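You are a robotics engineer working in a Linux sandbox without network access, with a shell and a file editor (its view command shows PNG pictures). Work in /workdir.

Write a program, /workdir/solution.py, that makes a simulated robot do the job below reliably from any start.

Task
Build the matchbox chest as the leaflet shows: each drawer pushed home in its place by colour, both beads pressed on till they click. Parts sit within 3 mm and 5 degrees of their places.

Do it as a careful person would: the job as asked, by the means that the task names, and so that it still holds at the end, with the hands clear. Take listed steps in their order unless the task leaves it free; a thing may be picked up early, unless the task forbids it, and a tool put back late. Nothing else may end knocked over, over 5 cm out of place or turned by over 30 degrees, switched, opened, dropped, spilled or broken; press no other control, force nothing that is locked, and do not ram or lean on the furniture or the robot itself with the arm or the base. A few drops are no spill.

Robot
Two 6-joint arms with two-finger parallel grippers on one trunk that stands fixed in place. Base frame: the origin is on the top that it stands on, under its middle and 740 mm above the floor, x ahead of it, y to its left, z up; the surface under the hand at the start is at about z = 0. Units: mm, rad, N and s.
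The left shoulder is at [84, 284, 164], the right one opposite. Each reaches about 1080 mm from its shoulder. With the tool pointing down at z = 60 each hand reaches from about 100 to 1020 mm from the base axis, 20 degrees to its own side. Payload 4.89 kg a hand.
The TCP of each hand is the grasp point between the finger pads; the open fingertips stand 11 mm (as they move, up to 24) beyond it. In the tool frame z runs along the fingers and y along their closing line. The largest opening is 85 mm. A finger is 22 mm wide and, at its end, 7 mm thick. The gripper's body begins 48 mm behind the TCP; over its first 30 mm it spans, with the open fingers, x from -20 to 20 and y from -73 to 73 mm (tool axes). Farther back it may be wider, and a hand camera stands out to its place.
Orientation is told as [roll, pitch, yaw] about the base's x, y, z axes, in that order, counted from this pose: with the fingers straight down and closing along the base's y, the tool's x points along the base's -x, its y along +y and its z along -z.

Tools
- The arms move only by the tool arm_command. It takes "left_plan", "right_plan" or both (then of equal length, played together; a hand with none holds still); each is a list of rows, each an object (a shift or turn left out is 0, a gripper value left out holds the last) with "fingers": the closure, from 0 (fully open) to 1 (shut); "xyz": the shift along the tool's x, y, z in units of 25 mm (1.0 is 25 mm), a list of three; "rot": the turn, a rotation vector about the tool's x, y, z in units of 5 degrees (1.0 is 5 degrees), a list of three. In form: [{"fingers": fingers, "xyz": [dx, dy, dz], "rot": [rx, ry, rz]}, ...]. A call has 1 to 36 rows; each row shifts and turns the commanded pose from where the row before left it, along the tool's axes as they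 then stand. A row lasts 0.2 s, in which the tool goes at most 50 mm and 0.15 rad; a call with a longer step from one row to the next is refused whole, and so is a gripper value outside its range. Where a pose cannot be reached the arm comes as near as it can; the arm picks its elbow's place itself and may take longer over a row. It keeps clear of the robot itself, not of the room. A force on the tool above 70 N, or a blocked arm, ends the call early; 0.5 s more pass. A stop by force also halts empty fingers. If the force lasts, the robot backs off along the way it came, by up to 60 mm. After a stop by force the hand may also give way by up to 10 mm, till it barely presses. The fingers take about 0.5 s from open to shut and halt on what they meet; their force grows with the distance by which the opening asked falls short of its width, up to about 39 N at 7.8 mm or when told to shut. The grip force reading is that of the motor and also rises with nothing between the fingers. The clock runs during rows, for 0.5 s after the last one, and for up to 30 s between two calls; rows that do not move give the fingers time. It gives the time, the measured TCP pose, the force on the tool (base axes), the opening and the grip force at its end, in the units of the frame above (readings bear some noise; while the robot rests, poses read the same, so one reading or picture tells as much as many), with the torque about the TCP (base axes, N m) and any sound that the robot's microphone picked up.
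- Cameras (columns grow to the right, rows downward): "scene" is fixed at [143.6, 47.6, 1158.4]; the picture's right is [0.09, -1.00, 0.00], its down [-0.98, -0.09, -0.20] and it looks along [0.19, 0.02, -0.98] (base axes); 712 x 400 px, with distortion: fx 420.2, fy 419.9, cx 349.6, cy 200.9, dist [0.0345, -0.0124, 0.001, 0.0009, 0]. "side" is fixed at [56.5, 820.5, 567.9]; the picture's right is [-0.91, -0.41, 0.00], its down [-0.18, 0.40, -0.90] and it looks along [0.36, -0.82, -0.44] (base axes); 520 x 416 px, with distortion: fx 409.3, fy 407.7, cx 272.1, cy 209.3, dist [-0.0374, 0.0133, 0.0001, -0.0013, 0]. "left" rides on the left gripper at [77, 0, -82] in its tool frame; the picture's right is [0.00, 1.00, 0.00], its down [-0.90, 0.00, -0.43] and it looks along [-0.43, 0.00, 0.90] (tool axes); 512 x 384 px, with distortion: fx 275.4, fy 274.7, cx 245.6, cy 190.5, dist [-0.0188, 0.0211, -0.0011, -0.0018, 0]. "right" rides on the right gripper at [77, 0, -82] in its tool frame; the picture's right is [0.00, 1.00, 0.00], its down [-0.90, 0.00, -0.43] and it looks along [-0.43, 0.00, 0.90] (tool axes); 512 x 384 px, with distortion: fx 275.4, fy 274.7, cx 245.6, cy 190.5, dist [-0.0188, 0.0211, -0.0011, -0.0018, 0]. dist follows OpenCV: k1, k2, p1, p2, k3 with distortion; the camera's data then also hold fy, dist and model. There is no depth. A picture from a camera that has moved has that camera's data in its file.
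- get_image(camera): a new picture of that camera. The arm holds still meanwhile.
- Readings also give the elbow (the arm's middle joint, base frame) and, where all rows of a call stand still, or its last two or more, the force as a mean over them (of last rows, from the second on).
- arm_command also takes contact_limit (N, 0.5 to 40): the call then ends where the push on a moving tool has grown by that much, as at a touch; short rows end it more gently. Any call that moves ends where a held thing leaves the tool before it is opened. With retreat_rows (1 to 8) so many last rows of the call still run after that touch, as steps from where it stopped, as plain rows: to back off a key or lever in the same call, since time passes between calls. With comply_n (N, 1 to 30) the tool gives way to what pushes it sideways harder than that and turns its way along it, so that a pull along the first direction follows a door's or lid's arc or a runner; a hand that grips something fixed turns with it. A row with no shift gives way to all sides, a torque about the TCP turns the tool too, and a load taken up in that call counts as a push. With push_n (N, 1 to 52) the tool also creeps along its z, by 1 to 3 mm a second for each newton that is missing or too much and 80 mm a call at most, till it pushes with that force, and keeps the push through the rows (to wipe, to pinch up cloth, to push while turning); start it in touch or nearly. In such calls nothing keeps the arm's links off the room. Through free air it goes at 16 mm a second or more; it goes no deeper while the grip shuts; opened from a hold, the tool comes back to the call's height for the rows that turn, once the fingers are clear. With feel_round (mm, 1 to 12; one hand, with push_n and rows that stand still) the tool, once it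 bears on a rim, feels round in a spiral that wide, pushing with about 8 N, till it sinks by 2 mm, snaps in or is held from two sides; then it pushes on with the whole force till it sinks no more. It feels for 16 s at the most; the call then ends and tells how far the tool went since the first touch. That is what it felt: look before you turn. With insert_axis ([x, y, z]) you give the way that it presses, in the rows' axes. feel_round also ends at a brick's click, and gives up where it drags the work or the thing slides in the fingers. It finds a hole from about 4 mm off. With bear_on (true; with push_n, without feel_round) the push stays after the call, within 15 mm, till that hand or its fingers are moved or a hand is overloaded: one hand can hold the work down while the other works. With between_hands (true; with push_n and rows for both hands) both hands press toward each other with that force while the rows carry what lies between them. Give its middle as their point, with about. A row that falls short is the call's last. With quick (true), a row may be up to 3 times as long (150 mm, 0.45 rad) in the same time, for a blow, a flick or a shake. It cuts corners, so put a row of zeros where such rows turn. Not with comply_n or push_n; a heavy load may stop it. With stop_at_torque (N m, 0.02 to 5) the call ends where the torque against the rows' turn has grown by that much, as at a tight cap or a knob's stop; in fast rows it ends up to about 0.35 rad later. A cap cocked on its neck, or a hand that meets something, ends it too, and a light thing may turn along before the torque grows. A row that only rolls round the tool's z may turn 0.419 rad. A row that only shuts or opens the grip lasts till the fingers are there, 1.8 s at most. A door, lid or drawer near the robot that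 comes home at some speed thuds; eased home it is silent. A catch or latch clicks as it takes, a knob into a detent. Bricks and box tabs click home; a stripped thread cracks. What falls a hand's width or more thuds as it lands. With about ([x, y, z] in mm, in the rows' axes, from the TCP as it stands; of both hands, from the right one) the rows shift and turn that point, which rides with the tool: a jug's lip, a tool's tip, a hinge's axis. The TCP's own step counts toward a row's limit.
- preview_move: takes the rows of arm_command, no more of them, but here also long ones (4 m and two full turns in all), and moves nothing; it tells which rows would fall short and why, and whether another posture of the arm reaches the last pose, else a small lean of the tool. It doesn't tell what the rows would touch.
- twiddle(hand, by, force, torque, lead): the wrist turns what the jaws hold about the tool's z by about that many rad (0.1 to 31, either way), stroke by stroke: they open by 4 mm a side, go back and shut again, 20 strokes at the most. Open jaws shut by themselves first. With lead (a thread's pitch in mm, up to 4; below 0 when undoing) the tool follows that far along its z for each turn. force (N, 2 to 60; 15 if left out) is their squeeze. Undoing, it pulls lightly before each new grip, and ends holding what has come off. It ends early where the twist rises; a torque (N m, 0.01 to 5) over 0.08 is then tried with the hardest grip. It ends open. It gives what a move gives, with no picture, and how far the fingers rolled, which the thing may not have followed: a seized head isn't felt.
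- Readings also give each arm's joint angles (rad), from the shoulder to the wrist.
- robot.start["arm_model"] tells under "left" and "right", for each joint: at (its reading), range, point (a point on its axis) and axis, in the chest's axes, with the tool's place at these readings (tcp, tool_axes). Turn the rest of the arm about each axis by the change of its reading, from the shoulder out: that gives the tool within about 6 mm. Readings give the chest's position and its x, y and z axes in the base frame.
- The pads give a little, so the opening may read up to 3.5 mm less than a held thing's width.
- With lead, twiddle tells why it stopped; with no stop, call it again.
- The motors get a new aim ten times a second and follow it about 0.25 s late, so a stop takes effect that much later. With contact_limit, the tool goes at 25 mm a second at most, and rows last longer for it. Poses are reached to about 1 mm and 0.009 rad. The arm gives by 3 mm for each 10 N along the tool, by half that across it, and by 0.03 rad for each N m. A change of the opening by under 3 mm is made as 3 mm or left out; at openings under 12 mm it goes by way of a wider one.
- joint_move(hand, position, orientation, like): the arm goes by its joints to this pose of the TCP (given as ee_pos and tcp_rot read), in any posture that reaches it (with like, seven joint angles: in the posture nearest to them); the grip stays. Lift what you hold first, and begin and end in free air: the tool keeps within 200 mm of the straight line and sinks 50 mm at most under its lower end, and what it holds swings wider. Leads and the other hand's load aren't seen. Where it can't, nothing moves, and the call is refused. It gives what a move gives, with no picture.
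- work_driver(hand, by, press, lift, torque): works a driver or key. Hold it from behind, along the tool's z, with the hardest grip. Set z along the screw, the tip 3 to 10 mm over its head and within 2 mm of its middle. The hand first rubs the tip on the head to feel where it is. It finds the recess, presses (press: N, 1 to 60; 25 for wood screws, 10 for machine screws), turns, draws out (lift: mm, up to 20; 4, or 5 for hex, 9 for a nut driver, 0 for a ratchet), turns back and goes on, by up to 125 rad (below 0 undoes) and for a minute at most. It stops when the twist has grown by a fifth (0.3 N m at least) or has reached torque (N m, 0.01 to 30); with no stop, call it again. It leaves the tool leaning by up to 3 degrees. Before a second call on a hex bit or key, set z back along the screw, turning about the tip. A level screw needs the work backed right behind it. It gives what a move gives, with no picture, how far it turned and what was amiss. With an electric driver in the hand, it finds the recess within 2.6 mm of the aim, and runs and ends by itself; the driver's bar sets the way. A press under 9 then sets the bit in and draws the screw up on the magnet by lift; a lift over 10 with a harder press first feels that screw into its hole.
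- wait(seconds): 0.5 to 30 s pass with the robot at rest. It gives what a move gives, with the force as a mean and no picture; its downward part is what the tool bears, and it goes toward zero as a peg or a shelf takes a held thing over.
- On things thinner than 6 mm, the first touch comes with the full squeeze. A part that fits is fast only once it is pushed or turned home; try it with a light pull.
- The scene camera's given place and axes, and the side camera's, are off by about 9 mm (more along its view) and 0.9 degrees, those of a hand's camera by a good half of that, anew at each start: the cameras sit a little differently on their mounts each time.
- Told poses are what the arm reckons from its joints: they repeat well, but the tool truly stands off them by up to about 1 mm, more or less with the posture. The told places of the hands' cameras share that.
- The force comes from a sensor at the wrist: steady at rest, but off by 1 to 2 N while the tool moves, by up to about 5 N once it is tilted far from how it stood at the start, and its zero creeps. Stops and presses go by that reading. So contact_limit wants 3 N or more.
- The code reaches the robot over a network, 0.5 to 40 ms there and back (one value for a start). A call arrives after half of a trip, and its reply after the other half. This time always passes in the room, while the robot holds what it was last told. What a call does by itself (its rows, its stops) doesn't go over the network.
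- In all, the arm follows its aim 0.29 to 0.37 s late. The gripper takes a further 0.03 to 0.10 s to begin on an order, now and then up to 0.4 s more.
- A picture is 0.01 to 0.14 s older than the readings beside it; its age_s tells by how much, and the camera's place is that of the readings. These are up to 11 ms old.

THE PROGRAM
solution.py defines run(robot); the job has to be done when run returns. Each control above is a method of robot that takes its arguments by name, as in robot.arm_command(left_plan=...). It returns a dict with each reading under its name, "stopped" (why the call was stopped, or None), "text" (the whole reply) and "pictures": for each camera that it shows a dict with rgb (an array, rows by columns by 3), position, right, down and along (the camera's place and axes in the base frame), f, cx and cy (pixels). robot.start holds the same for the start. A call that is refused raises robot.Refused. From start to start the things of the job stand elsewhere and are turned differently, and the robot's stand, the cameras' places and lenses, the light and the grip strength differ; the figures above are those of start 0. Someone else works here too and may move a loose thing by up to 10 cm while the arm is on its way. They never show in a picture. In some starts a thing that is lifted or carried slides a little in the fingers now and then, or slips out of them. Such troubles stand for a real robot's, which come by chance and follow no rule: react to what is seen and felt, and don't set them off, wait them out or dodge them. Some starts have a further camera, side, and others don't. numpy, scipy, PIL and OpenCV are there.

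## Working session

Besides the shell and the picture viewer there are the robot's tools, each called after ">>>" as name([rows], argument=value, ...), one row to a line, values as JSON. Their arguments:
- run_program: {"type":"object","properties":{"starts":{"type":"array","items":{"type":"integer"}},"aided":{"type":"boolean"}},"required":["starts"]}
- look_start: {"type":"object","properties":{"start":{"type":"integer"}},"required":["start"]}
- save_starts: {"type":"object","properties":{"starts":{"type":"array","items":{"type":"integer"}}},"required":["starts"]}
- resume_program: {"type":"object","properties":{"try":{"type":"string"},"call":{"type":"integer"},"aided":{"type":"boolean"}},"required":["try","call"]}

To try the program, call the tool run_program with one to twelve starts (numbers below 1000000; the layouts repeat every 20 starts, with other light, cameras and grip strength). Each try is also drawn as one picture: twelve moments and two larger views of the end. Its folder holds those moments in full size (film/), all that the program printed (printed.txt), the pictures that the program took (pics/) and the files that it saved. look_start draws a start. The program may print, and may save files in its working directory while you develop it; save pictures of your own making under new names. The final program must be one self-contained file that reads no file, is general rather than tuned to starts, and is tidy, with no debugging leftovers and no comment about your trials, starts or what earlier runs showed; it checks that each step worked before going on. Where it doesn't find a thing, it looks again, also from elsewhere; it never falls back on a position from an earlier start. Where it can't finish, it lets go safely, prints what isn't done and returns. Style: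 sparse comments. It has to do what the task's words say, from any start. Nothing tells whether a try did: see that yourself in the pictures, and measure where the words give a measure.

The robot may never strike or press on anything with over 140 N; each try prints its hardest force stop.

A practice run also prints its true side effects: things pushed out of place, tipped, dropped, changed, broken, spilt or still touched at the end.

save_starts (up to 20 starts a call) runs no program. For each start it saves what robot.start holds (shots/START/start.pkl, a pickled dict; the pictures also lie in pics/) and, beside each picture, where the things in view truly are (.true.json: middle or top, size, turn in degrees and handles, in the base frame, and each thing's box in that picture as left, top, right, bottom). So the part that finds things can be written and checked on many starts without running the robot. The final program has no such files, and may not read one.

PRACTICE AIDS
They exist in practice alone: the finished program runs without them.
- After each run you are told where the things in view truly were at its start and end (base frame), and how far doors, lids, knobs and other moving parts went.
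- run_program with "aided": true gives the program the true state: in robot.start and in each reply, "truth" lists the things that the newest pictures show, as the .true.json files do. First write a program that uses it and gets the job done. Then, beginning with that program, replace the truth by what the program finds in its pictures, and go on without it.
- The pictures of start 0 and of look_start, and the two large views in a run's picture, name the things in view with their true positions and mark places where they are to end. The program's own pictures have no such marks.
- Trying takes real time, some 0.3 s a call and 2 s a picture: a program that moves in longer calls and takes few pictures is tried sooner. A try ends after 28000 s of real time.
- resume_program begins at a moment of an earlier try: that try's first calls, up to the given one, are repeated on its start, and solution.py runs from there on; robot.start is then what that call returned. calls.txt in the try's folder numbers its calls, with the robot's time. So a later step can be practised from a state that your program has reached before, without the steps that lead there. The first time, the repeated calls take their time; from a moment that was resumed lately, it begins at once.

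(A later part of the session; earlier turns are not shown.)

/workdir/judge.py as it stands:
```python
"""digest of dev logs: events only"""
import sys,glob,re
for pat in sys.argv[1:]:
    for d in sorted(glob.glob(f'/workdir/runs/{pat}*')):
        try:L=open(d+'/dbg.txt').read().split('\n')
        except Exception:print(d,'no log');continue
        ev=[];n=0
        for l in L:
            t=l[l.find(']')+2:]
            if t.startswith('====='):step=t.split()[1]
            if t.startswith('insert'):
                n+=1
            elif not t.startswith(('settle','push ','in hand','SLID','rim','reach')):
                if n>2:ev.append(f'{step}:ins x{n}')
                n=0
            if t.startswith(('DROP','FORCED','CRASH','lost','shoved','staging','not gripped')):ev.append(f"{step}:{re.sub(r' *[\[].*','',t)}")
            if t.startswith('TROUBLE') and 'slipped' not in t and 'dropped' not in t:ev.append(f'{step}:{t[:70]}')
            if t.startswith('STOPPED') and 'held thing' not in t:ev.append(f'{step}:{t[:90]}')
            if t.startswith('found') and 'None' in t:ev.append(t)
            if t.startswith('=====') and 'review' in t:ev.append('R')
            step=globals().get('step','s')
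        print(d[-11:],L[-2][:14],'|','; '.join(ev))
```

>>> run_program(starts=[52,53,54,55,56,57,58,59,60,61,62,63])

```text
start 52: the program ran to its end; ended at 1203 s after 949 calls; force stops 0; side effects: none; picture: runs/029_start52/film.png
truly, at the start (base frame, mm): chest storey middle [423.0, -27.0, 26.0], turned -91.0 degrees; matchbox drawer middle [390.0, -260.0, 22.0], turned 12.0 degrees; matchbox drawer middle [389.0, -362.0, 22.0], turned -90.0 degrees; chest storey middle [326.0, 75.0, 26.0], turned -90.0 degrees; matchbox drawer middle [425.0, -497.0, 22.0], turned 43.0 degrees; matchbox drawer middle [249.0, -245.0, 22.0], turned -127.0 degrees; chest storey middle [148.0, 117.0, 22.0], turned -133.0 degrees; matchbox drawer middle [269.0, -340.0, 22.0], turned 176.0 degrees; matchbox drawer middle [272.0, -529.0, 22.0], turned 89.0 degrees; chest top middle [342.0, 261.0, 17.0], turned -47.0 degrees; crest middle [234.0, 225.0, 33.0], turned -90.0 degrees; corner bead middle [142.0, -45.0, 9.0], turned -2.0 degrees; corner bead middle [130.0, -168.0, 8.0], turned 149.0 degrees; chest kit leaflet middle [589.0, -120.0, 133.0], turned -90.0 degrees; chest plinth middle [339.0, -120.0, 68.0], turned -90.0 degrees; chest kit board middle [324.0, -120.0, 11.0], turned -90.0 degrees
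truly, at the end (base frame, mm): chest storey middle [340.0, -120.0, 92.0], turned -90.0 degrees; matchbox drawer middle [334.0, -95.0, 37.0], turned -90.0 degrees; matchbox drawer middle [334.0, -95.0, 91.0], turned -90.0 degrees; chest storey middle [340.0, -120.0, 38.0], turned -90.0 degrees; matchbox drawer middle [334.0, -145.0, 91.0], turned -90.0 degrees; matchbox drawer middle [334.0, -145.0, 64.0], turned -90.0 degrees; chest storey middle [340.0, -120.0, 65.0], turned -90.0 degrees; matchbox drawer middle [334.0, -145.0, 37.0], turned -90.0 degrees; matchbox drawer middle [334.0, -95.0, 64.0], turned -90.0 degrees; chest top middle [340.0, -119.0, 110.0], turned -90.0 degrees; crest middle [358.0, -119.0, 126.0], turned -90.0 degrees; corner bead middle [339.0, -177.0, 122.0], turned 168.0 degrees; corner bead middle [339.0, -62.0, 122.0], turned 89.0 degrees; beech block middle [234.0, -695.0, 14.0], turned -90.0 degrees; stain bottle middle [114.0, -682.0, 39.0], turned -90.0 degrees; wax brush middle [119.0, -762.0, 45.0], turned -90.0 degrees
The chest is built.

start 53: the program ran to its end; ended at 1074 s after 864 calls; force stops 0; side effects: none; picture: runs/029_start53/film.png
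truly, at the start (base frame, mm): chest storey middle [474.0, 75.0, 26.0], turned -90.0 degrees; matchbox drawer middle [396.0, -294.0, 22.0], turned -96.0 degrees; matchbox drawer middle [439.0, -362.0, 22.0], turned -90.0 degrees; chest storey middle [376.0, 75.0, 26.0], turned -90.0 degrees; matchbox drawer middle [468.0, -503.0, 22.0], turned 18.0 degrees; matchbox drawer middle [301.0, -286.0, 22.0], turned 123.0 degrees; chest storey middle [212.0, 62.0, 24.0], turned 149.0 degrees; matchbox drawer middle [314.0, -362.0, 22.0], turned -90.0 degrees; matchbox drawer middle [303.0, -493.0, 22.0], turned -97.0 degrees; chest top middle [497.0, 288.0, 17.0], turned -75.0 degrees; crest middle [284.0, 225.0, 33.0], turned -90.0 degrees; corner bead middle [183.0, -166.0, 8.0], turned 15.0 degrees; corner bead middle [237.0, -232.0, 20.0], turned -5.0 degrees; chest kit leaflet middle [642.0, -146.0, 133.0], turned -91.0 degrees; chest plinth middle [389.0, -120.0, 68.0], turned -90.0 degrees; chest kit board middle [374.0, -120.0, 11.0], turned -90.0 degrees
truly, at the end (base frame, mm): chest storey middle [390.0, -119.0, 92.0], turned -90.0 degrees; matchbox drawer middle [384.0, -95.0, 37.0], turned -90.0 degrees; matchbox drawer middle [384.0, -145.0, 37.0], turned -90.0 degrees; chest storey middle [390.0, -119.0, 65.0], turned -90.0 degrees; matchbox drawer middle [384.0, -94.0, 64.0], turned -90.0 degrees; matchbox drawer middle [384.0, -145.0, 64.0], turned -90.0 degrees; chest storey middle [390.0, -120.0, 38.0], turned -90.0 degrees; matchbox drawer middle [384.0, -94.0, 91.0], turned -90.0 degrees; matchbox drawer middle [384.0, -144.0, 91.0], turned -90.0 degrees; chest top middle [390.0, -119.0, 110.0], turned -90.0 degrees; crest middle [408.0, -119.0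, 126.0], turned -90.0 degrees; corner bead middle [389.0, -177.0, 122.0], turned -18.0 degrees; corner bead middle [389.0, -62.0, 122.0], turned -35.0 degrees; beech block middle [284.0, -695.0, 14.0], turned -90.0 degrees; wax brush middle [169.0, -762.0, 45.0], turned -90.0 degrees; burnisher middle [89.0, -682.0, 39.0], turned -90.0 degrees
The chest is built.

start 54: the program ran to its end; ended at 1169 s after 943 calls; force stops 0; side effects: none; picture: runs/029_start54/film.png
truly, at the start (base frame, mm): chest storey middle [494.0, 36.0, 26.0], turned 89.0 degrees; matchbox drawer middle [471.0, -291.0, 22.0], turned 105.0 degrees; matchbox drawer middle [439.0, -362.0, 22.0], turned -90.0 degrees; chest storey middle [402.0, 72.0, 26.0], turned -84.0 degrees; matchbox drawer middle [439.0, -454.0, 22.0], turned -90.0 degrees; matchbox drawer middle [290.0, -223.0, 22.0], turned -90.0 degrees; chest storey middle [217.0, 8.0, 25.0], turned 179.0 degrees; matchbox drawer middle [309.0, -334.0, 22.0], turned 92.0 degrees; matchbox drawer middle [250.0, -493.0, 22.0], turned 9.0 degrees; chest top middle [382.0, 237.0, 17.0], turned -123.0 degrees; crest middle [284.0, 225.0, 33.0], turned -90.0 degrees; corner bead middle [183.0, -122.0, 8.0], turned 134.0 degrees; corner bead middle [182.0, -198.0, 8.0], turned -53.0 degrees; chest kit leaflet middle [639.0, -123.0, 133.0], turned -89.0 degrees; chest plinth middle [389.0, -120.0, 68.0], turned -90.0 degrees; chest kit board middle [374.0, -120.0, 11.0], turned -90.0 degrees
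truly, at the end (base frame, mm): chest storey middle [390.0, -120.0, 92.0], turned -90.0 degrees; matchbox drawer middle [384.0, -145.0, 64.0], turned -90.0 degrees; matchbox drawer middle [384.0, -145.0, 37.0], turned -90.0 degrees; chest storey middle [390.0, -120.0, 65.0], turned -90.0 degrees; matchbox drawer middle [384.0, -144.0, 91.0], turned -90.0 degrees; matchbox drawer middle [384.0, -96.0, 37.0], turned -90.0 degrees; chest storey middle [390.0, -120.0, 38.0], turned -90.0 degrees; matchbox drawer middle [384.0, -95.0, 91.0], turned -90.0 degrees; matchbox drawer middle [384.0, -95.0, 64.0], turned -90.0 degrees; chest top middle [390.0, -120.0, 110.0], turned -90.0 degrees; crest middle [408.0, -120.0, 126.0], turned -90.0 degrees; corner bead middle [389.0, -63.0, 122.0], turned 105.0 degrees; corner bead middle [389.0, -178.0, 122.0], turned -77.0 degrees; beech block middle [284.0, -695.0, 14.0], turned -90.0 degrees; stain bottle middle [164.0, -682.0, 39.0], turned -90.0 degrees; wax brush middle [169.0, -762.0, 45.0], turned -90.0 degrees
green drawer of storey 3: the green drawer is not in its seat
The chest is built.

start 55: the program ran to its end; ended at 1142 s after 910 calls; force stops 0; side effects: none; picture: runs/029_start55/film.png
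truly, at the start (base frame, mm): chest storey middle [474.0, 75.0, 26.0], turned -90.0 degrees; matchbox drawer middle [473.0, -210.0, 22.0], turned -155.0 degrees; matchbox drawer middle [414.0, -349.0, 22.0], turned 169.0 degrees; chest storey middle [376.0, 75.0, 26.0], turned -90.0 degrees; matchbox drawer middle [439.0, -454.0, 22.0], turned -90.0 degrees; matchbox drawer middle [326.0, -257.0, 22.0], turned 13.0 degrees; chest storey middle [190.0, 220.0, 14.0], turned 89.0 degrees; matchbox drawer middle [280.0, -373.0, 22.0], turned -145.0 degrees; matchbox drawer middle [325.0, -493.0, 22.0], turned -141.0 degrees; chest top middle [378.0, 260.0, 17.0], turned -34.0 degrees; crest middle [284.0, 225.0, 33.0], turned -90.0 degrees; corner bead middle [229.0, -76.0, 20.0], turned 24.0 degrees; corner bead middle [197.0, -173.0, 8.0], turned 40.0 degrees; chest kit leaflet middle [643.0, -181.0, 133.0], turned -92.0 degrees; chest plinth middle [389.0, -120.0, 68.0], turned -90.0 degrees; chest kit board middle [374.0, -120.0, 11.0], turned -90.0 degrees
truly, at the end (base frame, mm): chest storey middle [390.0, -120.0, 65.0], turned -90.0 degrees; matchbox drawer middle [384.0, -145.0, 64.0], turned -91.0 degrees; matchbox drawer middle [384.0, -144.0, 37.0], turned -90.0 degrees; chest storey middle [390.0, -119.0, 38.0], turned -90.0 degrees; matchbox drawer middle [384.0, -145.0, 91.0], turned -90.0 degrees; matchbox drawer middle [384.0, -94.0, 37.0], turned -90.0 degrees; chest storey middle [390.0, -120.0, 92.0], turned -90.0 degrees; matchbox drawer middle [384.0, -95.0, 91.0], turned -90.0 degrees; matchbox drawer middle [384.0, -95.0, 64.0], turned -90.0 degrees; chest top middle [390.0, -120.0, 110.0], turned -90.0 degrees; crest middle [408.0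, -120.0, 126.0], turned -90.0 degrees; corner bead middle [389.0, -177.0, 122.0], turned -9.0 degrees; corner bead middle [389.0, -62.0, 122.0], turned 12.0 degrees; beech block middle [284.0, -695.0, 14.0], turned -90.0 degrees; stain bottle middle [164.0, -682.0, 39.0], turned -90.0 degrees; oil bottle middle [97.0, -762.0, 36.0], turned -90.0 degrees
The chest is built.

start 56: the program ran to its end; ended at 1181 s after 874 calls; force stops 0; side effects: none; picture: runs/029_start56/film.png
truly, at the start (base frame, mm): chest storey middle [474.0, 75.0, 26.0], turned -90.0 degrees; matchbox drawer middle [452.0, -296.0, 22.0], turned 94.0 degrees; matchbox drawer middle [465.0, -382.0, 22.0], turned -122.0 degrees; chest storey middle [362.0, 101.0, 26.0], turned -1.0 degrees; matchbox drawer middle [339.0, -437.0, 22.0], turned -117.0 degrees; matchbox drawer middle [314.0, -270.0, 22.0], turned -90.0 degrees; chest storey middle [165.0, 33.0, 20.0], turned -133.0 degrees; matchbox drawer middle [314.0, -362.0, 22.0], turned -90.0 degrees; matchbox drawer middle [293.0, -530.0, 22.0], turned -120.0 degrees; chest top middle [427.0, 268.0, 17.0], turned 169.0 degrees; crest middle [284.0, 225.0, 33.0], turned -90.0 degrees; corner bead middle [198.0, -71.0, 8.0], turned -161.0 degrees; corner bead middle [270.0, -207.0, 20.0], turned 127.0 degrees; chest kit leaflet middle [639.0, -120.0, 133.0], turned -90.0 degrees; windmill kit board middle [584.0, -120.0, 729.0], turned -90.0 degrees; chest plinth middle [389.0, -120.0, 68.0], turned -90.0 degrees
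truly, at the end (base frame, mm): chest storey middle [390.0, -120.0, 92.0], turned -90.0 degrees; matchbox drawer middle [383.0, -145.0, 64.0], turned -89.0 degrees; matchbox drawer middle [384.0, -95.0, 91.0], turned -90.0 degrees; chest storey middle [390.0, -120.0, 65.0], turned -90.0 degrees; matchbox drawer middle [384.0, -94.0, 64.0], turned -91.0 degrees; matchbox drawer middle [384.0, -95.0, 37.0], turned -90.0 degrees; chest storey middle [390.0, -120.0, 38.0], turned -90.0 degrees; matchbox drawer middle [384.0, -145.0, 37.0], turned -90.0 degrees; matchbox drawer middle [384.0, -145.0, 91.0], turned -90.0 degrees; chest top middle [390.0, -120.0, 110.0], turned -90.0 degrees; crest middle [408.0, -119.0, 126.0], turned -90.0 degrees; corner bead middle [389.0, -177.0, 122.0], turned 167.0 degrees; corner bead middle [389.0, -62.0, 122.0], turned 97.0 degrees; beech block middle [284.0, -695.0, 14.0], turned -90.0 degrees
The chest is built.

start 57: the program ran to its end; ended at 1306 s after 1097 calls; force stops 0; side effects: none; picture: runs/029_start57/film.png
truly, at the start (base frame, mm): chest storey middle [474.0, 125.0, 26.0], turned -90.0 degrees; matchbox drawer middle [384.0, -194.0, 22.0], turned 114.0 degrees; matchbox drawer middle [402.0, -305.0, 22.0], turned 54.0 degrees; chest storey middle [384.0, 123.0, 26.0], turned 86.0 degrees; matchbox drawer middle [395.0, -430.0, 22.0], turned -13.0 degrees; matchbox drawer middle [277.0, -175.0, 22.0], turned 176.0 degrees; chest storey middle [228.0, 77.0, 26.0], turned -67.0 degrees; matchbox drawer middle [233.0, -266.0, 22.0], turned -36.0 degrees; matchbox drawer middle [289.0, -402.0, 22.0], turned 111.0 degrees; chest top middle [450.0, 363.0, 14.0], turned -163.0 degrees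; crest middle [284.0, 275.0, 33.0], turned -90.0 degrees; corner bead middle [201.0, -19.0, 8.0], turned -68.0 degrees; corner bead middle [200.0, -91.0, 8.0], turned 65.0 degrees; chest kit leaflet middle [646.0, -26.0, 133.0], turned -89.0 degrees; chest plinth middle [389.0, -70.0, 68.0], turned -90.0 degrees; chest kit board middle [374.0, -70.0, 11.0], turned -90.0 degrees
truly, at the end (base frame, mm): chest storey middle [390.0, -71.0, 92.0], turned -90.0 degrees; matchbox drawer middle [384.0, -95.0, 64.0], turned -90.0 degrees; matchbox drawer middle [384.0, -95.0, 37.0], turned -90.0 degrees; chest storey middle [390.0, -70.0, 65.0], turned -90.0 degrees; matchbox drawer middle [384.0, -96.0, 91.0], turned -90.0 degrees; matchbox drawer middle [384.0, -46.0, 37.0], turned -90.0 degrees; chest storey middle [390.0, -71.0, 38.0], turned -90.0 degrees; matchbox drawer middle [384.0, -45.0, 91.0], turned -90.0 degrees; matchbox drawer middle [384.0, -45.0, 64.0], turned -90.0 degrees; chest top middle [390.0, -70.0, 110.0], turned -90.0 degrees; crest middle [408.0, -69.0, 126.0], turned -90.0 degrees; corner bead middle [389.0, -13.0, 122.0], turned -100.0 degrees; corner bead middle [389.0, -128.0, 122.0], turned 34.0 degrees; beech block middle [284.0, -645.0, 14.0], turned -90.0 degrees; stain bottle middle [164.0, -632.0, 39.0], turned -90.0 degrees; wax brush middle [169.0, -712.0, 45.0], turned -90.0 degrees
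blue drawer of storey 1: the right arm was stopped in row 1 (right hand): the force on the tool changed by as much as was asked; the commanded pose now lies on the row's line, as far along as the tool got
The chest is built.

start 58: the program ran to its end; ended at 1166 s after 914 calls; force stops 0; side effects: none; picture: runs/029_start58/film.png
truly, at the start (base frame, mm): chest storey middle [474.0, 75.0, 26.0], turned -90.0 degrees; matchbox drawer middle [481.0, -233.0, 22.0], turned 135.0 degrees; matchbox drawer middle [421.0, -385.0, 22.0], turned 80.0 degrees; chest storey middle [376.0, 75.0, 26.0], turned -90.0 degrees; matchbox drawer middle [446.0, -484.0, 22.0], turned -161.0 degrees; matchbox drawer middle [313.0, -253.0, 22.0], turned 134.0 degrees; chest storey middle [162.0, 20.0, 20.0], turned -33.0 degrees; matchbox drawer middle [314.0, -362.0, 22.0], turned -90.0 degrees; matchbox drawer middle [280.0, -463.0, 22.0], turned -156.0 degrees; chest top middle [397.0, 231.0, 17.0], turned -90.0 degrees; crest middle [284.0, 225.0, 33.0], turned -90.0 degrees; corner bead middle [203.0, -84.0, 8.0], turned 62.0 degrees; corner bead middle [165.0, -141.0, 8.0], turned -21.0 degrees; chest kit leaflet middle [646.0, -9.0, 133.0], turned -91.0 degrees; chest plinth middle [389.0, -120.0, 68.0], turned -90.0 degrees; chest kit board middle [374.0, -120.0, 11.0], turned -90.0 degrees
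truly, at the end (base frame, mm): chest storey middle [390.0, -120.0, 65.0], turned -90.0 degrees; matchbox drawer middle [384.0, -95.0, 37.0], turned -90.0 degrees; matchbox drawer middle [384.0, -95.0, 91.0], turned -90.0 degrees; chest storey middle [390.0, -120.0, 38.0], turned -90.0 degrees; matchbox drawer middle [384.0, -95.0, 64.0], turned -90.0 degrees; matchbox drawer middle [384.0, -145.0, 64.0], turned -90.0 degrees; chest storey middle [390.0, -120.0, 92.0], turned -90.0 degrees; matchbox drawer middle [384.0, -145.0, 37.0], turned -90.0 degrees; matchbox drawer middle [384.0, -145.0, 91.0], turned -91.0 degrees; chest top middle [390.0, -120.0, 110.0], turned -90.0 degrees; crest middle [408.0, -120.0, 126.0], turned -90.0 degrees; corner bead middle [389.0, -178.0, 122.0], turned 62.0 degrees; corner bead middle [389.0, -63.0, 122.0], turned -52.0 degrees; beech block middle [284.0, -695.0, 14.0], turned -90.0 degrees; stain bottle middle [164.0, -682.0, 39.0], turned -90.0 degrees; wax brush middle [169.0, -762.0, 45.0], turned -90.0 degrees
The chest is built.

start 59: the program ran to its end; ended at 1264 s after 1010 calls; force stops 0; side effects: none; picture: runs/029_start59/film.png
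truly, at the start (base frame, mm): chest storey middle [436.0, 136.0, 26.0], turned -81.0 degrees; matchbox drawer middle [442.0, -190.0, 22.0], turned -170.0 degrees; matchbox drawer middle [376.0, -319.0, 22.0], turned 158.0 degrees; chest storey middle [326.0, 125.0, 26.0], turned -90.0 degrees; matchbox drawer middle [373.0, -416.0, 22.0], turned 126.0 degrees; matchbox drawer middle [275.0, -193.0, 22.0], turned -96.0 degrees; chest storey middle [128.0, 196.0, 21.0], turned 140.0 degrees; matchbox drawer middle [264.0, -355.0, 22.0], turned 162.0 degrees; matchbox drawer middle [273.0, -478.0, 22.0], turned -34.0 degrees; chest top middle [430.0, 297.0, 17.0], turned 161.0 degrees; crest middle [234.0, 275.0, 33.0], turned -90.0 degrees; corner bead middle [182.0, -66.0, 20.0], turned -135.0 degrees; corner bead middle [186.0, -130.0, 20.0], turned -134.0 degrees; chest kit leaflet middle [598.0, -87.0, 133.0], turned -91.0 degrees; chest plinth middle [339.0, -70.0, 68.0], turned -90.0 degrees; chest kit board middle [324.0, -70.0, 11.0], turned -90.0 degrees
truly, at the end (base frame, mm): chest storey middle [340.0, -70.0, 65.0], turned -90.0 degrees; matchbox drawer middle [334.0, -95.0, 64.0], turned -90.0 degrees; matchbox drawer middle [334.0, -45.0, 91.0], turned -90.0 degrees; chest storey middle [340.0, -70.0, 38.0], turned -90.0 degrees; matchbox drawer middle [334.0, -46.0, 64.0], turned -90.0 degrees; matchbox drawer middle [334.0, -45.0, 37.0], turned -90.0 degrees; chest storey middle [340.0, -70.0, 92.0], turned -90.0 degrees; matchbox drawer middle [334.0, -96.0, 37.0], turned -90.0 degrees; matchbox drawer middle [334.0, -95.0, 91.0], turned -90.0 degrees; chest top middle [340.0, -70.0, 110.0], turned -90.0 degrees; crest middle [358.0, -70.0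, 126.0], turned -90.0 degrees; corner bead middle [339.0, -128.0, 122.0], turned 162.0 degrees; corner bead middle [339.0, -13.0, 122.0], turned -161.0 degrees; beech block middle [234.0, -645.0, 14.0], turned -90.0 degrees; stain bottle middle [114.0, -632.0, 39.0], turned -90.0 degrees; wax brush middle [119.0, -712.0, 45.0], turned -90.0 degrees
storey 2: the left arm finds no way to [131. 187.  80.]
storey 3: the left arm finds no way to [131. 187.  80.]
The chest is built.

start 60: the program ran to its end; ended at 1097 s after 845 calls; force stops 0; side effects: none; picture: runs/029_start60/film.png
truly, at the start (base frame, mm): chest storey middle [483.0, 49.0, 26.0], turned 107.0 degrees; matchbox drawer middle [464.0, -279.0, 22.0], turned -56.0 degrees; matchbox drawer middle [439.0, -362.0, 22.0], turned -90.0 degrees; chest storey middle [376.0, 75.0, 26.0], turned -90.0 degrees; matchbox drawer middle [390.0, -463.0, 22.0], turned -170.0 degrees; matchbox drawer middle [326.0, -284.0, 22.0], turned -147.0 degrees; chest storey middle [240.0, 102.0, 26.0], turned -75.0 degrees; matchbox drawer middle [314.0, -362.0, 22.0], turned -90.0 degrees; matchbox drawer middle [286.0, -448.0, 22.0], turned 144.0 degrees; chest top middle [462.0, 228.0, 17.0], turned -23.0 degrees; crest middle [284.0, 225.0, 33.0], turned -90.0 degrees; corner bead middle [254.0, -15.0, 20.0], turned -165.0 degrees; corner bead middle [195.0, -88.0, 8.0], turned -40.0 degrees; chest kit leaflet middle [642.0, -137.0, 133.0], turned -91.0 degrees; chest plinth middle [389.0, -120.0, 68.0], turned -90.0 degrees; chest kit board middle [374.0, -120.0, 11.0], turned -90.0 degrees
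truly, at the end (base frame, mm): chest storey middle [390.0, -119.0, 92.0], turned -90.0 degrees; matchbox drawer middle [384.0, -145.0, 64.0], turned -90.0 degrees; matchbox drawer middle [384.0, -94.0, 91.0], turned -90.0 degrees; chest storey middle [390.0, -119.0, 65.0], turned -90.0 degrees; matchbox drawer middle [384.0, -95.0, 64.0], turned -90.0 degrees; matchbox drawer middle [384.0, -95.0, 37.0], turned -90.0 degrees; chest storey middle [390.0, -120.0, 38.0], turned -90.0 degrees; matchbox drawer middle [384.0, -145.0, 37.0], turned -90.0 degrees; matchbox drawer middle [384.0, -144.0, 91.0], turned -90.0 degrees; chest top middle [390.0, -119.0, 110.0], turned -90.0 degrees; crest middle [408.0, -120.0, 126.0], turned -90.0 degrees; corner bead middle [389.0, -62.0, 122.0], turned -161.0 degrees; corner bead middle [389.0, -177.0, 122.0], turned -70.0 degrees; beech block middle [284.0, -695.0, 14.0], turned -90.0 degrees; stain bottle middle [164.0, -682.0, 39.0], turned -90.0 degrees; wax brush middle [169.0, -762.0, 45.0], turned -90.0 degrees
The chest is built.

start 61: the program ran to its end; ended at 1197 s after 918 calls; force stops 0; side effects: none; picture: runs/029_start61/film.png
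truly, at the start (base frame, mm): chest storey middle [493.0, 41.0, 26.0], turned 93.0 degrees; matchbox drawer middle [476.0, -288.0, 22.0], turned -156.0 degrees; matchbox drawer middle [439.0, -362.0, 22.0], turned -90.0 degrees; chest storey middle [376.0, 75.0, 26.0], turned -90.0 degrees; matchbox drawer middle [409.0, -427.0, 22.0], turned 95.0 degrees; matchbox drawer middle [314.0, -270.0, 22.0], turned -90.0 degrees; chest storey middle [248.0, 40.0, 26.0], turned 38.0 degrees; matchbox drawer middle [315.0, -386.0, 22.0], turned 88.0 degrees; matchbox drawer middle [340.0, -520.0, 22.0], turned 77.0 degrees; chest top middle [391.0, 260.0, 17.0], turned -88.0 degrees; crest middle [284.0, 225.0, 33.0], turned -90.0 degrees; corner bead middle [190.0, -124.0, 8.0], turned -82.0 degrees; corner bead middle [293.0, -197.0, 20.0], turned -65.0 degrees; chest kit leaflet middle [646.0, -113.0, 133.0], turned -91.0 degrees; chest plinth middle [389.0, -120.0, 68.0], turned -90.0 degrees; windmill kit board middle [584.0, -120.0, 729.0], turned -90.0 degrees
truly, at the end (base frame, mm): chest storey middle [390.0, -121.0, 92.0], turned -90.0 degrees; matchbox drawer middle [384.0, -145.0, 64.0], turned -90.0 degrees; matchbox drawer middle [384.0, -146.0, 37.0], turned -90.0 degrees; chest storey middle [390.0, -120.0, 38.0], turned -90.0 degrees; matchbox drawer middle [383.0, -95.0, 64.0], turned -90.0 degrees; matchbox drawer middle [384.0, -95.0, 37.0], turned -90.0 degrees; chest storey middle [390.0, -120.0, 65.0], turned -90.0 degrees; matchbox drawer middle [384.0, -95.0, 91.0], turned -90.0 degrees; matchbox drawer middle [384.0, -146.0, 91.0], turned -90.0 degrees; chest top middle [390.0, -121.0, 110.0], turned -90.0 degrees; crest middle [408.0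, -120.0, 126.0], turned -90.0 degrees; corner bead middle [389.0, -178.0, 122.0], turned -112.0 degrees; corner bead middle [389.0, -63.0, 122.0], turned -97.0 degrees; beech block middle [284.0, -695.0, 14.0], turned -90.0 degrees
The chest is built.

start 62: the program ran to its end; ended at 1093 s after 875 calls; force stops 0; side effects: none; picture: runs/029_start62/film.png
truly, at the start (base frame, mm): chest storey middle [474.0, 75.0, 26.0], turned -90.0 degrees; matchbox drawer middle [487.0, -244.0, 22.0], turned -173.0 degrees; matchbox drawer middle [442.0, -420.0, 22.0], turned 142.0 degrees; chest storey middle [354.0, 87.0, 26.0], turned -32.0 degrees; matchbox drawer middle [456.0, -509.0, 22.0], turned 88.0 degrees; matchbox drawer middle [325.0, -255.0, 22.0], turned -101.0 degrees; chest storey middle [177.0, 92.0, 21.0], turned 0.0 degrees; matchbox drawer middle [292.0, -337.0, 22.0], turned 139.0 degrees; matchbox drawer middle [253.0, -457.0, 22.0], turned -89.0 degrees; chest top middle [482.0, 292.0, 17.0], turned -164.0 degrees; crest middle [284.0, 225.0, 33.0], turned -90.0 degrees; corner bead middle [189.0, -72.0, 8.0], turned -11.0 degrees; corner bead middle [203.0, -190.0, 8.0], turned 89.0 degrees; chest kit leaflet middle [642.0, -93.0, 133.0], turned -90.0 degrees; chest plinth middle [389.0, -120.0, 68.0], turned -90.0 degrees; chest kit board middle [374.0, -120.0, 11.0], turned -90.0 degrees
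truly, at the end (base frame, mm): chest storey middle [390.0, -120.0, 92.0], turned -90.0 degrees; matchbox drawer middle [384.0, -144.0, 64.0], turned -90.0 degrees; matchbox drawer middle [384.0, -95.0, 91.0], turned -90.0 degrees; chest storey middle [390.0, -119.0, 65.0], turned -90.0 degrees; matchbox drawer middle [384.0, -94.0, 64.0], turned -90.0 degrees; matchbox drawer middle [384.0, -94.0, 37.0], turned -90.0 degrees; chest storey middle [390.0, -119.0, 38.0], turned -90.0 degrees; matchbox drawer middle [384.0, -144.0, 37.0], turned -90.0 degrees; matchbox drawer middle [384.0, -145.0, 91.0], turned -90.0 degrees; chest top middle [390.0, -120.0, 110.0], turned -90.0 degrees; crest middle [408.0, -119.0, 126.0], turned -90.0 degrees; corner bead middle [389.0, -177.0, 122.0], turned -70.0 degrees; corner bead middle [389.0, -62.0, 122.0], turned 84.0 degrees; beech block middle [284.0, -695.0, 14.0], turned -90.0 degrees; oil bottle middle [97.0, -762.0, 36.0], turned -90.0 degrees; rubbing cork middle [19.0, -682.0, 31.0], turned -90.0 degrees
The chest is built.

start 63: the program ran to its end; ended at 1232 s after 896 calls; force stops 0; side effects: none; picture: runs/029_start63/film.png
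truly, at the start (base frame, mm): chest storey middle [474.0, 75.0, 26.0], turned -90.0 degrees; matchbox drawer middle [422.0, -270.0, 22.0], turned -113.0 degrees; matchbox drawer middle [467.0, -378.0, 22.0], turned -172.0 degrees; chest storey middle [351.0, 59.0, 26.0], turned 163.0 degrees; matchbox drawer middle [376.0, -529.0, 22.0], turned 149.0 degrees; matchbox drawer middle [288.0, -234.0, 22.0], turned 14.0 degrees; chest storey middle [190.0, 107.0, 22.0], turned -152.0 degrees; matchbox drawer middle [314.0, -362.0, 22.0], turned -90.0 degrees; matchbox drawer middle [293.0, -490.0, 22.0], turned 2.0 degrees; chest top middle [421.0, 283.0, 17.0], turned 65.0 degrees; crest middle [284.0, 225.0, 33.0], turned -90.0 degrees; corner bead middle [187.0, -93.0, 8.0], turned 94.0 degrees; corner bead middle [244.0, -174.0, 20.0], turned -4.0 degrees; chest kit leaflet middle [639.0, -120.0, 133.0], turned -90.0 degrees; chest plinth middle [389.0, -120.0, 68.0], turned -90.0 degrees; chest kit board middle [374.0, -120.0, 11.0], turned -90.0 degrees
truly, at the end (base frame, mm): chest storey middle [390.0, -119.0, 92.0], turned -90.0 degrees; matchbox drawer middle [384.0, -145.0, 64.0], turned -90.0 degrees; matchbox drawer middle [383.0, -94.0, 91.0], turned -90.0 degrees; chest storey middle [390.0, -120.0, 65.0], turned -90.0 degrees; matchbox drawer middle [384.0, -144.0, 91.0], turned -90.0 degrees; matchbox drawer middle [384.0, -95.0, 37.0], turned -90.0 degrees; chest storey middle [390.0, -120.0, 38.0], turned -90.0 degrees; matchbox drawer middle [384.0, -145.0, 37.0], turned -90.0 degrees; matchbox drawer middle [384.0, -95.0, 64.0], turned -90.0 degrees; chest top middle [390.0, -119.0, 110.0], turned -90.0 degrees; crest middle [408.0, -119.0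, 126.0], turned -90.0 degrees; corner bead middle [389.0, -62.0, 122.0], turned -136.0 degrees; corner bead middle [389.0, -177.0, 122.0], turned -34.0 degrees; beech block middle [284.0, -695.0, 14.0], turned -90.0 degrees; stain bottle middle [164.0, -682.0, 39.0], turned -90.0 degrees; wax brush middle [169.0, -762.0, 45.0], turned -90.0 degrees
blue drawer of storey 2: the blue drawer is not in its seat
The chest is built.
```

```bash
cd /workdir; python3 judge.py 029 | cut -c1-170 | head -70
```

```text
029_start52 [949 1203s p15 | 5:lost bead; 5:staging bead left; R
029_start53 [864 1074s p14 | 9:staging red drawer right; R
029_start54 [943 1169s p15 | 5:lost bead; 11:TROUBLE the green drawer is not in its seat; R
029_start55 [910 1142s p15 | 8:staging green drawer right; 10:staging blue drawer right; R
029_start56 [874 1181s p15 | 2:ins x4; R
029_start57 [1097 1306s p1 | 7:TROUBLE the right arm was stopped in row 1 (right hand): the force on ; 7:staging blue drawer right; 11:staging green drawer right; R; R; R
029_start58 [914 1166s p15 | 9:staging red drawer right; 10:staging blue drawer right; R
029_start59 [1010 1264s p1 | 1:lost storey; 1:TROUBLE the left arm finds no way to [131. 187.  80.]; 2:TROUBLE the left arm finds no way to [131. 187.  80.]; 2:TROUBLE th
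029_start60 [845 1097s p14 | R
029_start61 [918 1197s p16 | 8:lost green drawer; 8:staging green drawer right; R
029_start62 [875 1093s p14 | 12:staging red drawer right; R
029_start63 [896 1232s p15 | 4:lost blue drawer; 10:TROUBLE the blue drawer is not in its seat; 12:ins x4; R
```

```bash
cd /workdir; for s in 54 63; do echo "== $s"; grep -B22 -A22 "TROUBLE" runs/029_start$s/dbg.txt | grep -v "best " | cut -c1-130; done; echo == 57; grep -B14 -A30 "TROUBLE" runs/029_start57/dbg.txt | grep -v "best " | cut -c1-130
```

```text
== 54
[782 956s p132] support [0.02 0.04 0.  ] -0.01 0.61
[782 956s p132] verify blue drawer 0 [0.22 0.11 0.11] 0.0 0.58
[782 956s p132] ===== 11 green drawer of storey 3
[788 969s p134] examined green drawer [ 309.  -333.9   21.6] y92 t0 0.75 2
[790 969s p134] plan right cost 7.0 60.4 [ 2.  0. -0.] [180.  -0.   0.]
[799 980s p137] chest [ 389.45 -119.76   12.12] 0.02 0.73
[799 980s p137] support [0. 0. 0.] 0.02 0.0
[802 986s p138] hover green drawer [0.08 0.19 0.23] [0.31 0.2 ] 0.73
[805 992s p138] down [0.79 0.1  0.06] [-0.6 -1.1 -0.1]
[807 994s p138] grab green drawer 46.4 46.0
[811 1003s p139] in hand nominal green drawer 0.56
[813 1006s p139] settle 0 [0.4 0.2 0.1] 0.12
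[816 1010s p139] push [8. 0. 0.] [ 0.4  0.6 -0.5]
[817 1013s p139] insert green drawer (0, 0) left 29.7 short 30 [-29.7    0.15   1.47] [-0.8 -0.7  0.1]
[826 1030s p139] push [17.8  0.   0. ] [-0.1  0.6  0.5]
[828 1033s p139] push [10.1  0.   0. ] [0.1 1.  0.1]
[830 1036s p139] push [7.1 0.  0. ] [-1.6  0.8  0.1]
[830 1036s p139] pushed [-3.47  0.08  0.2 ] [-1.6  0.2 -0.3] True
[841 1045s p142] chest [ 389.56 -119.75   11.74] 0.03 0.5
[841 1045s p142] support [-0.09  0.04 -0.  ] 0.01 0.58
[841 1045s p142] verify green drawer 0 [-2.72 -0.01  0.03] 0.0 0.29
[841 1045s p142] TROUBLE the green drawer is not in its seat
[851 1053s p145] chest [ 389.51 -119.65   11.79] 0.07 0.5
[851 1053s p145] support [-0.1   0.06 -0.  ] 0.07 0.56
[851 1053s p145] verify green drawer 0 [-3.32  0.17  0.16] 0.0 0.4
[851 1053s p145] found again green drawer [380.  -94.7  90.3] y-90 t0
[858 1064s p145] push [8.3 0.  0. ] [-0.6 -0.1 -0.5]
[860 1067s p145] push [2. 0. 0.] [-0.3  0.  -0.1]
[862 1070s p145] push [1. 0. 0.] [-0.6  0.  -0.5]
[864 1073s p145] push [1. 0. 0.] [-1.2 -0.6 -0.3]
[864 1073s p145] pushed [ 0.79  0.11 -0.09] [-1.1 -0.1 -0.4] True
[875 1082s p148] chest [ 389.65 -119.65   11.78] 0.05 0.51
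[875 1082s p148] support [-0.09  0.06 -0.  ] 0.03 0.61
[875 1082s p148] verify green drawer 0 [ 0.2  -0.03  0.12] 0.0 0.52
[875 1082s p148] ===== 12 red drawer of storey 3
[881 1092s p150] examined red drawer [ 438.9 -454.    21.8] y-90 t0 0.75 2
[883 1092s p150] plan right cost 0.0 60.4 [-0. 20. -0.] [ 0. 20.  0.]
[883 1092s p150] chest [ 389.65 -119.65   11.78] 0.05 0.51
[883 1092s p150] support [-0.09  0.06 -0.  ] 0.03 0.61
[886 1098s p151] hover red drawer [-0.17  0.   -0.1 ] [0.19 0.09] 0.65
[889 1104s p151] down [-0.41  0.35 -0.03] [-0.1  0.5 -0.5]
[891 1106s p151] grab red drawer 46.4 46.0
[893 1107s p151] reach right [ 289. -145.  107.    0.   20.    0.] (row 3: the arm would meet the robot's body; short by 44.0 mm a
== 63
[674 942s p123] chest [ 390.12 -119.78   11.26] 0.02 0.55
[674 942s p123] support [-0.02 -0.02 -0.  ] 0.02 0.64
[674 942s p123] verify red drawer 0 [-0.14 -0.13  0.12] 0.0 0.54
[674 942s p123] ===== 10 blue drawer of storey 2
[680 952s p125] examined blue drawer [ 422.2 -269.7   21.9] y-113 t0 0.85 2
[682 952s p125] plan right cost 2.0 60.4 [-23.  -0.  -0.] [ 0. -0.  0.]
[682 952s p125] chest [ 390.2  -119.79   11.24] 0.04 0.56
[682 952s p125] support [-0.04 -0.02 -0.  ] 0.04 0.64
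[685 959s p126] hover blue drawer [ 0.31  0.04 -0.3 ] [0.43 0.15] 0.82
[688 964s p126] down [-0.24  0.22  0.26] [-0.8 -0.1  0.7]
[690 967s p126] grab blue drawer 46.4 46.1
[694 971s p127] in hand nominal blue drawer 0.58
[696 974s p127] settle 0 [ 0.2 -0.2  0.1] 0.22
[699 979s p127] push [8. 0. 0.] [-0.4  0.5  0.2]
[700 981s p127] insert blue drawer (0, 0) left 30.09 short 30 [-30.09  -0.28   1.06] [-0.4  0.2 -0.7]
[709 994s p127] push [8.2 0.  0. ] [-0.6  0.8 -0.2]
[711 997s p127] push [9.9 0.  0. ] [-1.   0.2 -0.3]
[711 997s p127] pushed [-20.31   0.64  -0.1 ] [-1.4 -0.1 -0.1] True
[722 1006s p130] chest [ 390.23 -119.9    11.28] 0.05 0.49
[722 1006s p130] support [ 0.01 -0.05 -0.  ] 0.04 0.53
[722 1006s p130] verify blue drawer 0 [-0.  0.  0.] 0.0 0.0
[722 1006s p130] TROUBLE the blue drawer is not in its seat
[732 1015s p133] chest [ 390.32 -119.79   11.41] 0.05 0.48
[732 1015s p133] support [-0.06 -0.03 -0.  ] 0.04 0.56
[732 1015s p133] verify blue drawer 0 [0. 0. 0.] 0.0 0.0
[732 1015s p133] verify blue drawer 14 [-19.43   0.08   0.06] 0.0 0.4
[732 1015s p133] found again blue drawer [ 364.8 -144.8   62.9] y-90 t0
[739 1026s p133] push [17.5  0.   0. ] [ 0.4 -0.5 -0.4]
[741 1029s p133] push [7.1 0.  0. ] [-0.1 -0.7 -0.7]
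[743 1032s p133] push [1.9 0.  0. ] [ 0.1 -0.5 -0.3]
[745 1035s p133] push [1. 0. 0.] [-2.4 -0.4 -0.2]
[745 1035s p133] pushed [-0.27 -0.46 -0.21] [-3.5  0.2  0.2] True
[756 1045s p136] chest [ 390.36 -119.83   11.34] 0.05 0.58
[756 1045s p136] support [ 0.   -0.04 -0.  ] 0.07 0.68
[756 1045s p136] verify blue drawer 0 [-0.09  0.01  0.06] 0.0 0.55
[756 1045s p136] ===== 11 green drawer of storey 3
[762 1056s p138] examined green drawer [ 467.3 -377.4   22.1] y-172 t1 0.88 2
[764 1056s p138] plan right cost 0.0 60.4 [-82.  20.   0.] [ 0. 20.  0.]
[764 1056s p138] chest [ 390.36 -119.83   11.33] 0.05 0.58
[764 1056s p138] support [-0.05 -0.06 -0.  ] 0.06 0.61
[767 1062s p139] hover green drawer [ 0.28 -0.12 -0.53] [0.61 0.07] 0.72
[770 1068s p139] down [ 0.03 -0.31  0.45] [-1.5 -0.2  1. ]
[772 1070s p139] grab green drawer 46.4 46.1
== 57
[435 557s p95] chest [389.94 -70.12  11.37] -0.05 0.48
[435 557s p95] support [ 0.   -0.01  0.  ] -0.04 0.72
[435 557s p95] verify crest 0 [-0.62  0.13  0.21] 1.2 0.54
[435 557s p95] ===== 7 blue drawer of storey 1
[443 572s p97] examined blue drawer [ 277.2 -174.9   22. ] y176 t0 0.87 2
[445 572s p97] plan right cost 0.0 60.4 [-94.  20.   0.] [-0. 20.  0.]
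[454 581s p100] chest [389.23 -70.45  12.59] 0.09 0.42
[454 581s p100] support [ 0.1  -0.08  0.  ] 0.08 0.44
[458 586s p101] hover blue drawer [ 0.16 -0.53  0.66] [0.86 0.19] 0.75
[460 590s p101] down [0.59 0.06 0.03] [-0.6 -0.5  1.3]
[462 592s p101] grab blue drawer 46.4 46.4
[466 597s p102] in hand nominal blue drawer 0.02
[466 597s p102] in hand SLID blue drawer 0 5 [ 0.12  0.25 -8.34] [-0.02  5.41 -0.04] 0.55
[467 598s p102] TROUBLE the right arm was stopped in row 1 (right hand): the force on the tool changed by as much as was asked; th
[473 603s p103] in hand nominal blue drawer 0.26
[473 603s p103] in hand SLID blue drawer 0 2 [-1.5  -0.1  -1.54] [-0.    4.57 -0.  ] 0.61
[484 622s p105] examined blue drawer [ 383.7 -194.2   22.6] y114 t0 0.8 2
[488 627s p105] staging blue drawer right [24. 15. -0.] [-150.   15.    0.] [ 453. -220.   12.] 1.0
[491 635s p106] hover blue drawer [0.01 0.43 0.06] [0.43 0.19] 0.78
[494 640s p106] down [-0.35 -0.73  0.13] [-0.1 -0.1 -0.6]
[496 642s p106] grab blue drawer 46.4 46.0
[500 650s p107] in hand nominal blue drawer 0.07
[500 650s p107] in hand SLID blue drawer 0 2 [-0.46 -0.1  -6.17] [-0.01 -0.28 -0.  ] 0.63
[512 670s p109] examined blue drawer [378.9 120.1  21.6] y-90 t0 0.73 2
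[514 670s p109] plan left cost 0.0 60.4 [-0. 20.  0.] [ 0. 20.  0.]
[523 681s p112] chest [389.84 -70.12  11.5 ] 0.03 0.48
[523 681s p112] support [ 0.13 -0.05  0.  ] 0.02 0.41
[526 684s p113] hover blue drawer [0.16 0.25 0.08] [0.31 0.24] 0.69
[529 689s p113] down [-0.37 -0.02 -0.15] [-0.8  0.7  1.2]
[531 691s p113] grab blue drawer 46.4 46.4
[535 695s p114] in hand nominal blue drawer 0.54
[537 698s p114] settle 0 [ 0.2  0.  -0.4] 0.36
[540 702s p114] push [ 8.  0. -0.] [-0.1 -0.6 -0.2]
[541 705s p114] insert blue drawer (0, 0) left 21.42 short 22 [-21.42  -0.11   1.67] [-0.4  0.2  0.4]
[550 717s p114] push [ 9.3  0.  -0. ] [-0.6 -0.5 -0.8]
[552 720s p114] push [10.2  0.  -0. ] [-0.5 -0.7  0. ]
[554 723s p114] push [ 7.  0. -0.] [ 0.  -0.3 -0.7]
[556 726s p114] push [ 1.9  0.  -0. ] [ 0.1 -0.5 -0.3]
[558 728s p114] push [ 0.8  0.  -0. ] [ 0.1 -0.4 -0.7]
[560 731s p114] push [ 1.  0. -0.] [-1.7 -0.5 -0.2]
[560 731s p114] pushed [ 0.11 -0.11  0.3 ] [-1.8  0.   1.1] True
[571 741s p117] chest [389.91 -70.16  11.49] 0.05 0.49
```

```bash
cd /workdir; grep -E "TROUBLE|examined storey|plan |staging|reach|=====|hover" runs/029_start59/dbg.txt | head -42 | cut -c1-170
```

```text
[98 114s p30] ===== 0 storey 1
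[106 140s p32] examined storey [325.9 124.8  25.6] y-90 t0 0.92 2
[108 140s p32] plan left cost 0.0 72 [-90.   0.  -0.] [-90.  -0.  -0.]
[120 152s p36] hover storey [ 0.1  -0.44  0.07] [0.46 0.22] 0.98
[144 182s p40] ===== 1 storey 2
[150 193s p42] examined storey [435.9 135.7  25.6] y-81 t0 0.86 2
[152 193s p42] plan left cost 0.0 72 [-81.   0.  -0.] [-90.  -0.   0.]
[156 202s p43] hover storey [-0. -0. -0.] [0. 0.] 0.0
[169 221s p47] reach left [ 162.  219.  141. -120.   21.   -9.] (row 12: the arm would meet the robot's body; short by 7.0 mm and 0.08
[170 221s p47] reach left [ 162.  219.  141. -120.   21.   -9.] (row 14: the arm would meet the robot's body; short by 30.0 mm and 0.0
[171 221s p47] reach left [ 162.  219.  141. -120.   21.   -9.] (row 19: the arm would meet the robot's body; short by 22.0 mm and 0.0
[172 221s p47] reach left [ 162.  219.  141. -120.   21.   -9.] (row 20: the arm would meet the robot's body; short by 30.0 mm and 0.0
[173 221s p47] reach left [ 162.  219.  141. -120.   21.   -9.] (row 18: the arm would meet the robot's body; short by 19.0 mm and 0.0
[174 221s p47] reach left [ 162.  219.  141. -120.   21.   -9.] (row 19: the arm would meet the robot's body; short by 30.0 mm and 0.0
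[175 221s p47] reach left [162. 219. 141. 240.  21.  -9.] (row 5: joint 6 at its end (1 is at the shoulder); short by 21.0 mm an
[176 221s p47] reach left [162. 219. 141. 240.  21.  -9.] (row 5: joint 6 at its end (1 is at the shoulder); short by 20.0 mm an
[177 221s p47] reach left [162. 219. 141. 240.  21.  -9.] (row 8: joint 6 at its end (1 is at the shoulder); short by 25.0 mm an
[178 221s p47] reach left [162. 219. 141. 240.  21.  -9.] (row 8: joint 6 at its end (1 is at the shoulder); short by 25.0 mm an
[179 221s p47] reach left [162. 219. 141. 240.  21.  -9.] (row 8: joint 6 at its end (1 is at the shoulder); short by 31.0 mm an
[180 221s p47] reach left [162. 219. 141. 240.  21.  -9.] (row 8: joint 6 at its end (1 is at the shoulder); short by 31.0 mm an
[186 236s p49] examined storey [127.8 195.2  20.3] y140 t6 0.89 2
[187 236s p49] reach left [126. 195.  33. -40.   5.   4.] (row 26: the arm would meet the robot's body; short by 27.0 mm and 0.0
[188 236s p49] reach left [138. 186.  34. -40.   5.   4.] (row 26: the arm would meet the robot's body; short by 15.0 mm and 0.0
[190 236s p49] plan left cost 2.2 72 [-40.  -7.   4.] [ 90. -12.  -0.]
[191 236s p49] reach left [ 131.  187.   80. -400.   -7.    4.] (row 3: joint 6 at its end (1 is at the shoulder); short by 5.0 mm and
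[192 236s p49] reach left [ 131.  187.   80. -400.   -7.    4.] (row 5: joint 6 at its end (1 is at the shoulder); short by 5.0 mm and
[192 236s p49] TROUBLE the left arm finds no way to [131. 187.  80.]
[199 254s p51] examined storey [368.3 188.8  25.5] y-82 t0 0.9 2
[201 254s p51] plan left cost 0.0 72 [-82.  -0.  -0.] [-90.   0.   0.]
[214 270s p55] hover storey [ 0.63 -0.21  0.05] [0.67 0.07] 0.95
[238 298s p59] ===== 2 storey 3
[239 298s p59] reach left [ 162.  219.  141. -120.   21.   -8.] (row 8: the arm would meet the robot's body; short by 13.0 mm and 0.01
[240 298s p59] reach left [ 162.  219.  141. -120.   21.   -8.] (row 10: the arm would meet the robot's body; short by 32.0 mm and 0.0
[241 298s p59] reach left [ 162.  219.  141. -120.   21.   -8.] (row 12: the arm would meet the robot's body; short by 20.0 mm and 0.0
[242 298s p59] reach left [ 162.  219.  141. -120.   21.   -8.] (row 14: the arm would meet the robot's body; short by 32.0 mm and 0.0
[243 298s p59] reach left [ 162.  219.  141. -120.   21.   -8.] (row 11: the arm would meet the robot's body; short by 18.0 mm and 0.0
[244 298s p59] reach left [ 162.  219.  141. -120.   21.   -8.] (row 13: the arm would meet the robot's body; short by 30.0 mm and 0.0
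[250 310s p61] examined storey [127.5 195.3  20.6] y140 t6 0.92 2
[251 310s p61] reach left [126. 195.  33. -40.   5.   4.] (row 27: the arm would meet the robot's body; short by 27.0 mm and 0.0
[252 310s p61] reach left [138. 186.  34. -40.   5.   4.] (row 26: the arm would meet the robot's body; short by 14.0 mm and 0.0
[254 310s p61] plan left cost 2.2 72 [-40.  -7.   4.] [ 90. -12.  -0.]
[255 310s p61] reach left [ 131.  187.   80. -400.   -7.    4.] (row 3: joint 6 at its end (1 is at the shoulder); short by 4.0 mm and
```

```bash
cd /workdir; sed -n '/===== 2 storey 3/,/===== 3/p' runs/029_start59/dbg.txt | grep -v "best " | cut -c1-210 | tail -n +8; for r in runs/0*_start19 runs/0*_start39; do echo $r; sed -n '/===== 2 storey 3/,/===== 3/p' $r/dbg.txt 2>/dev/null | grep -E "TROUBLE|plan |staging" | cut -c1-150; done
```

```text
[250 310s p61] examined storey [127.5 195.3  20.6] y140 t6 0.92 2
[251 310s p61] reach left [126. 195.  33. -40.   5.   4.] (row 27: the arm would meet the robot's body; short by 27.0 mm and 0.0
[252 310s p61] reach left [138. 186.  34. -40.   5.   4.] (row 26: the arm would meet the robot's body; short by 14.0 mm and 0.0
[254 310s p61] plan left cost 2.2 72 [-40.  -7.   4.] [ 90. -12.  -0.]
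[254 310s p61] chest [339.33 -69.89  12.25] -0.23 0.0
[255 310s p61] reach left [ 131.  187.   80. -400.   -7.    4.] (row 3: joint 6 at its end (1 is at the shoulder); short by 4.0 mm and
[256 310s p61] reach left [ 131.  187.   80. -400.   -7.    4.] (row 5: joint 6 at its end (1 is at the shoulder); short by 4.0 mm and
[256 310s p61] TROUBLE the left arm finds no way to [131. 187.  80.]
[257 310s p61] reach left [ 162.  219.  141. -120.   21.   -8.] (row 15: the arm would meet the robot's body; short by 22.0 mm and 0.0
[258 310s p61] reach left [ 162.  219.  141. -120.   21.   -8.] (row 18: the arm would meet the robot's body; short by 20.0 mm and 0.0
[264 327s p63] examined storey [127.6 195.3  20.5] y140 t6 0.91 2
[266 327s p63] plan left cost 2.2 72 [-40.  -7.   4.] [ 90. -12.  -0.]
[266 327s p63] chest [339.33 -69.89  12.25] -0.23 0.0
[267 327s p63] reach left [ 131.  187.   80. -400.   -7.    4.] (row 3: joint 6 at its end (1 is at the shoulder); short by 4.0 mm and
[268 327s p63] reach left [ 131.  187.   80. -400.   -7.    4.] (row 5: joint 6 at its end (1 is at the shoulder); short by 4.0 mm and
[268 327s p63] TROUBLE the left arm finds no way to [131. 187.  80.]
[269 327s p63] reach left [ 162.  219.  141. -120.   21.   -8.] (row 15: the arm would meet the robot's body; short by 22.0 mm and 0.0
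[270 327s p63] reach left [ 162.  219.  141. -120.   21.   -8.] (row 18: the arm would meet the robot's body; short by 20.0 mm and 0.0
[271 327s p63] reach left [ 162.  219.  141. -480.   21.   -8.] (row 3: joint 6 at its end (1 is at the shoulder); short by 4.0 mm and
[272 327s p63] reach left [ 162.  219.  141. -480.   21.   -8.] (row 5: joint 6 at its end (1 is at the shoulder); short by 4.0 mm and
[273 327s p63] reach left [ 162.  219.  141. -480.   21.   -8.] (row 12: joint 6 at its end (1 is at the shoulder); short by 11.0 mm a
[274 327s p63] reach left [ 162.  219.  141. -480.   21.   -8.] (row 14: joint 6 at its end (1 is at the shoulder); short by 11.0 mm a
[280 343s p65] examined storey [127.6 195.3  20.6] y140 t6 0.9 2
[282 343s p65] plan left cost 2.2 72 [-40.  -7.   4.] [ 90. -12.  -0.]
[282 343s p65] chest [339.33 -69.89  12.25] -0.23 0.0
[286 352s p66] hover storey [ 0.26 -0.04 -0.12] [0.29 0.08] 0.94
[289 357s p66] down [-0.41  0.4   0.03] [-0.7  0.4  0.7]
[291 359s p66] grab storey 58 58.0
[295 367s p67] in hand nominal storey 0.85
[297 370s p67] settle 0 [-0.  -0.  -0.8] 0.26
[298 373s p67] insert storey (0, 0) left -0.78 short 0 [ 0.21 -0.48 -0.78] [ 0.1 -0.2  1.8]
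[310 387s p70] chest [339.56 -70.86  12.11] -0.13 0.56
[310 387s p70] support [-0.07  0.02  0.  ] -0.14 0.23
[310 387s p70] verify storey 0.0 [ 0.08 -0.02 -0.02] 0.1 0.71
[310 387s p70] ===== 3 top
runs/020_start19
[204 245s p49] plan left cost 2.2 72 [-40.  -7.   4.] [ 90. -12.   0.]
runs/023_start39
[202 253s p49] plan left cost 2.2 72 [-40.  -7.   4.] [ 90. -12.   0.]
```

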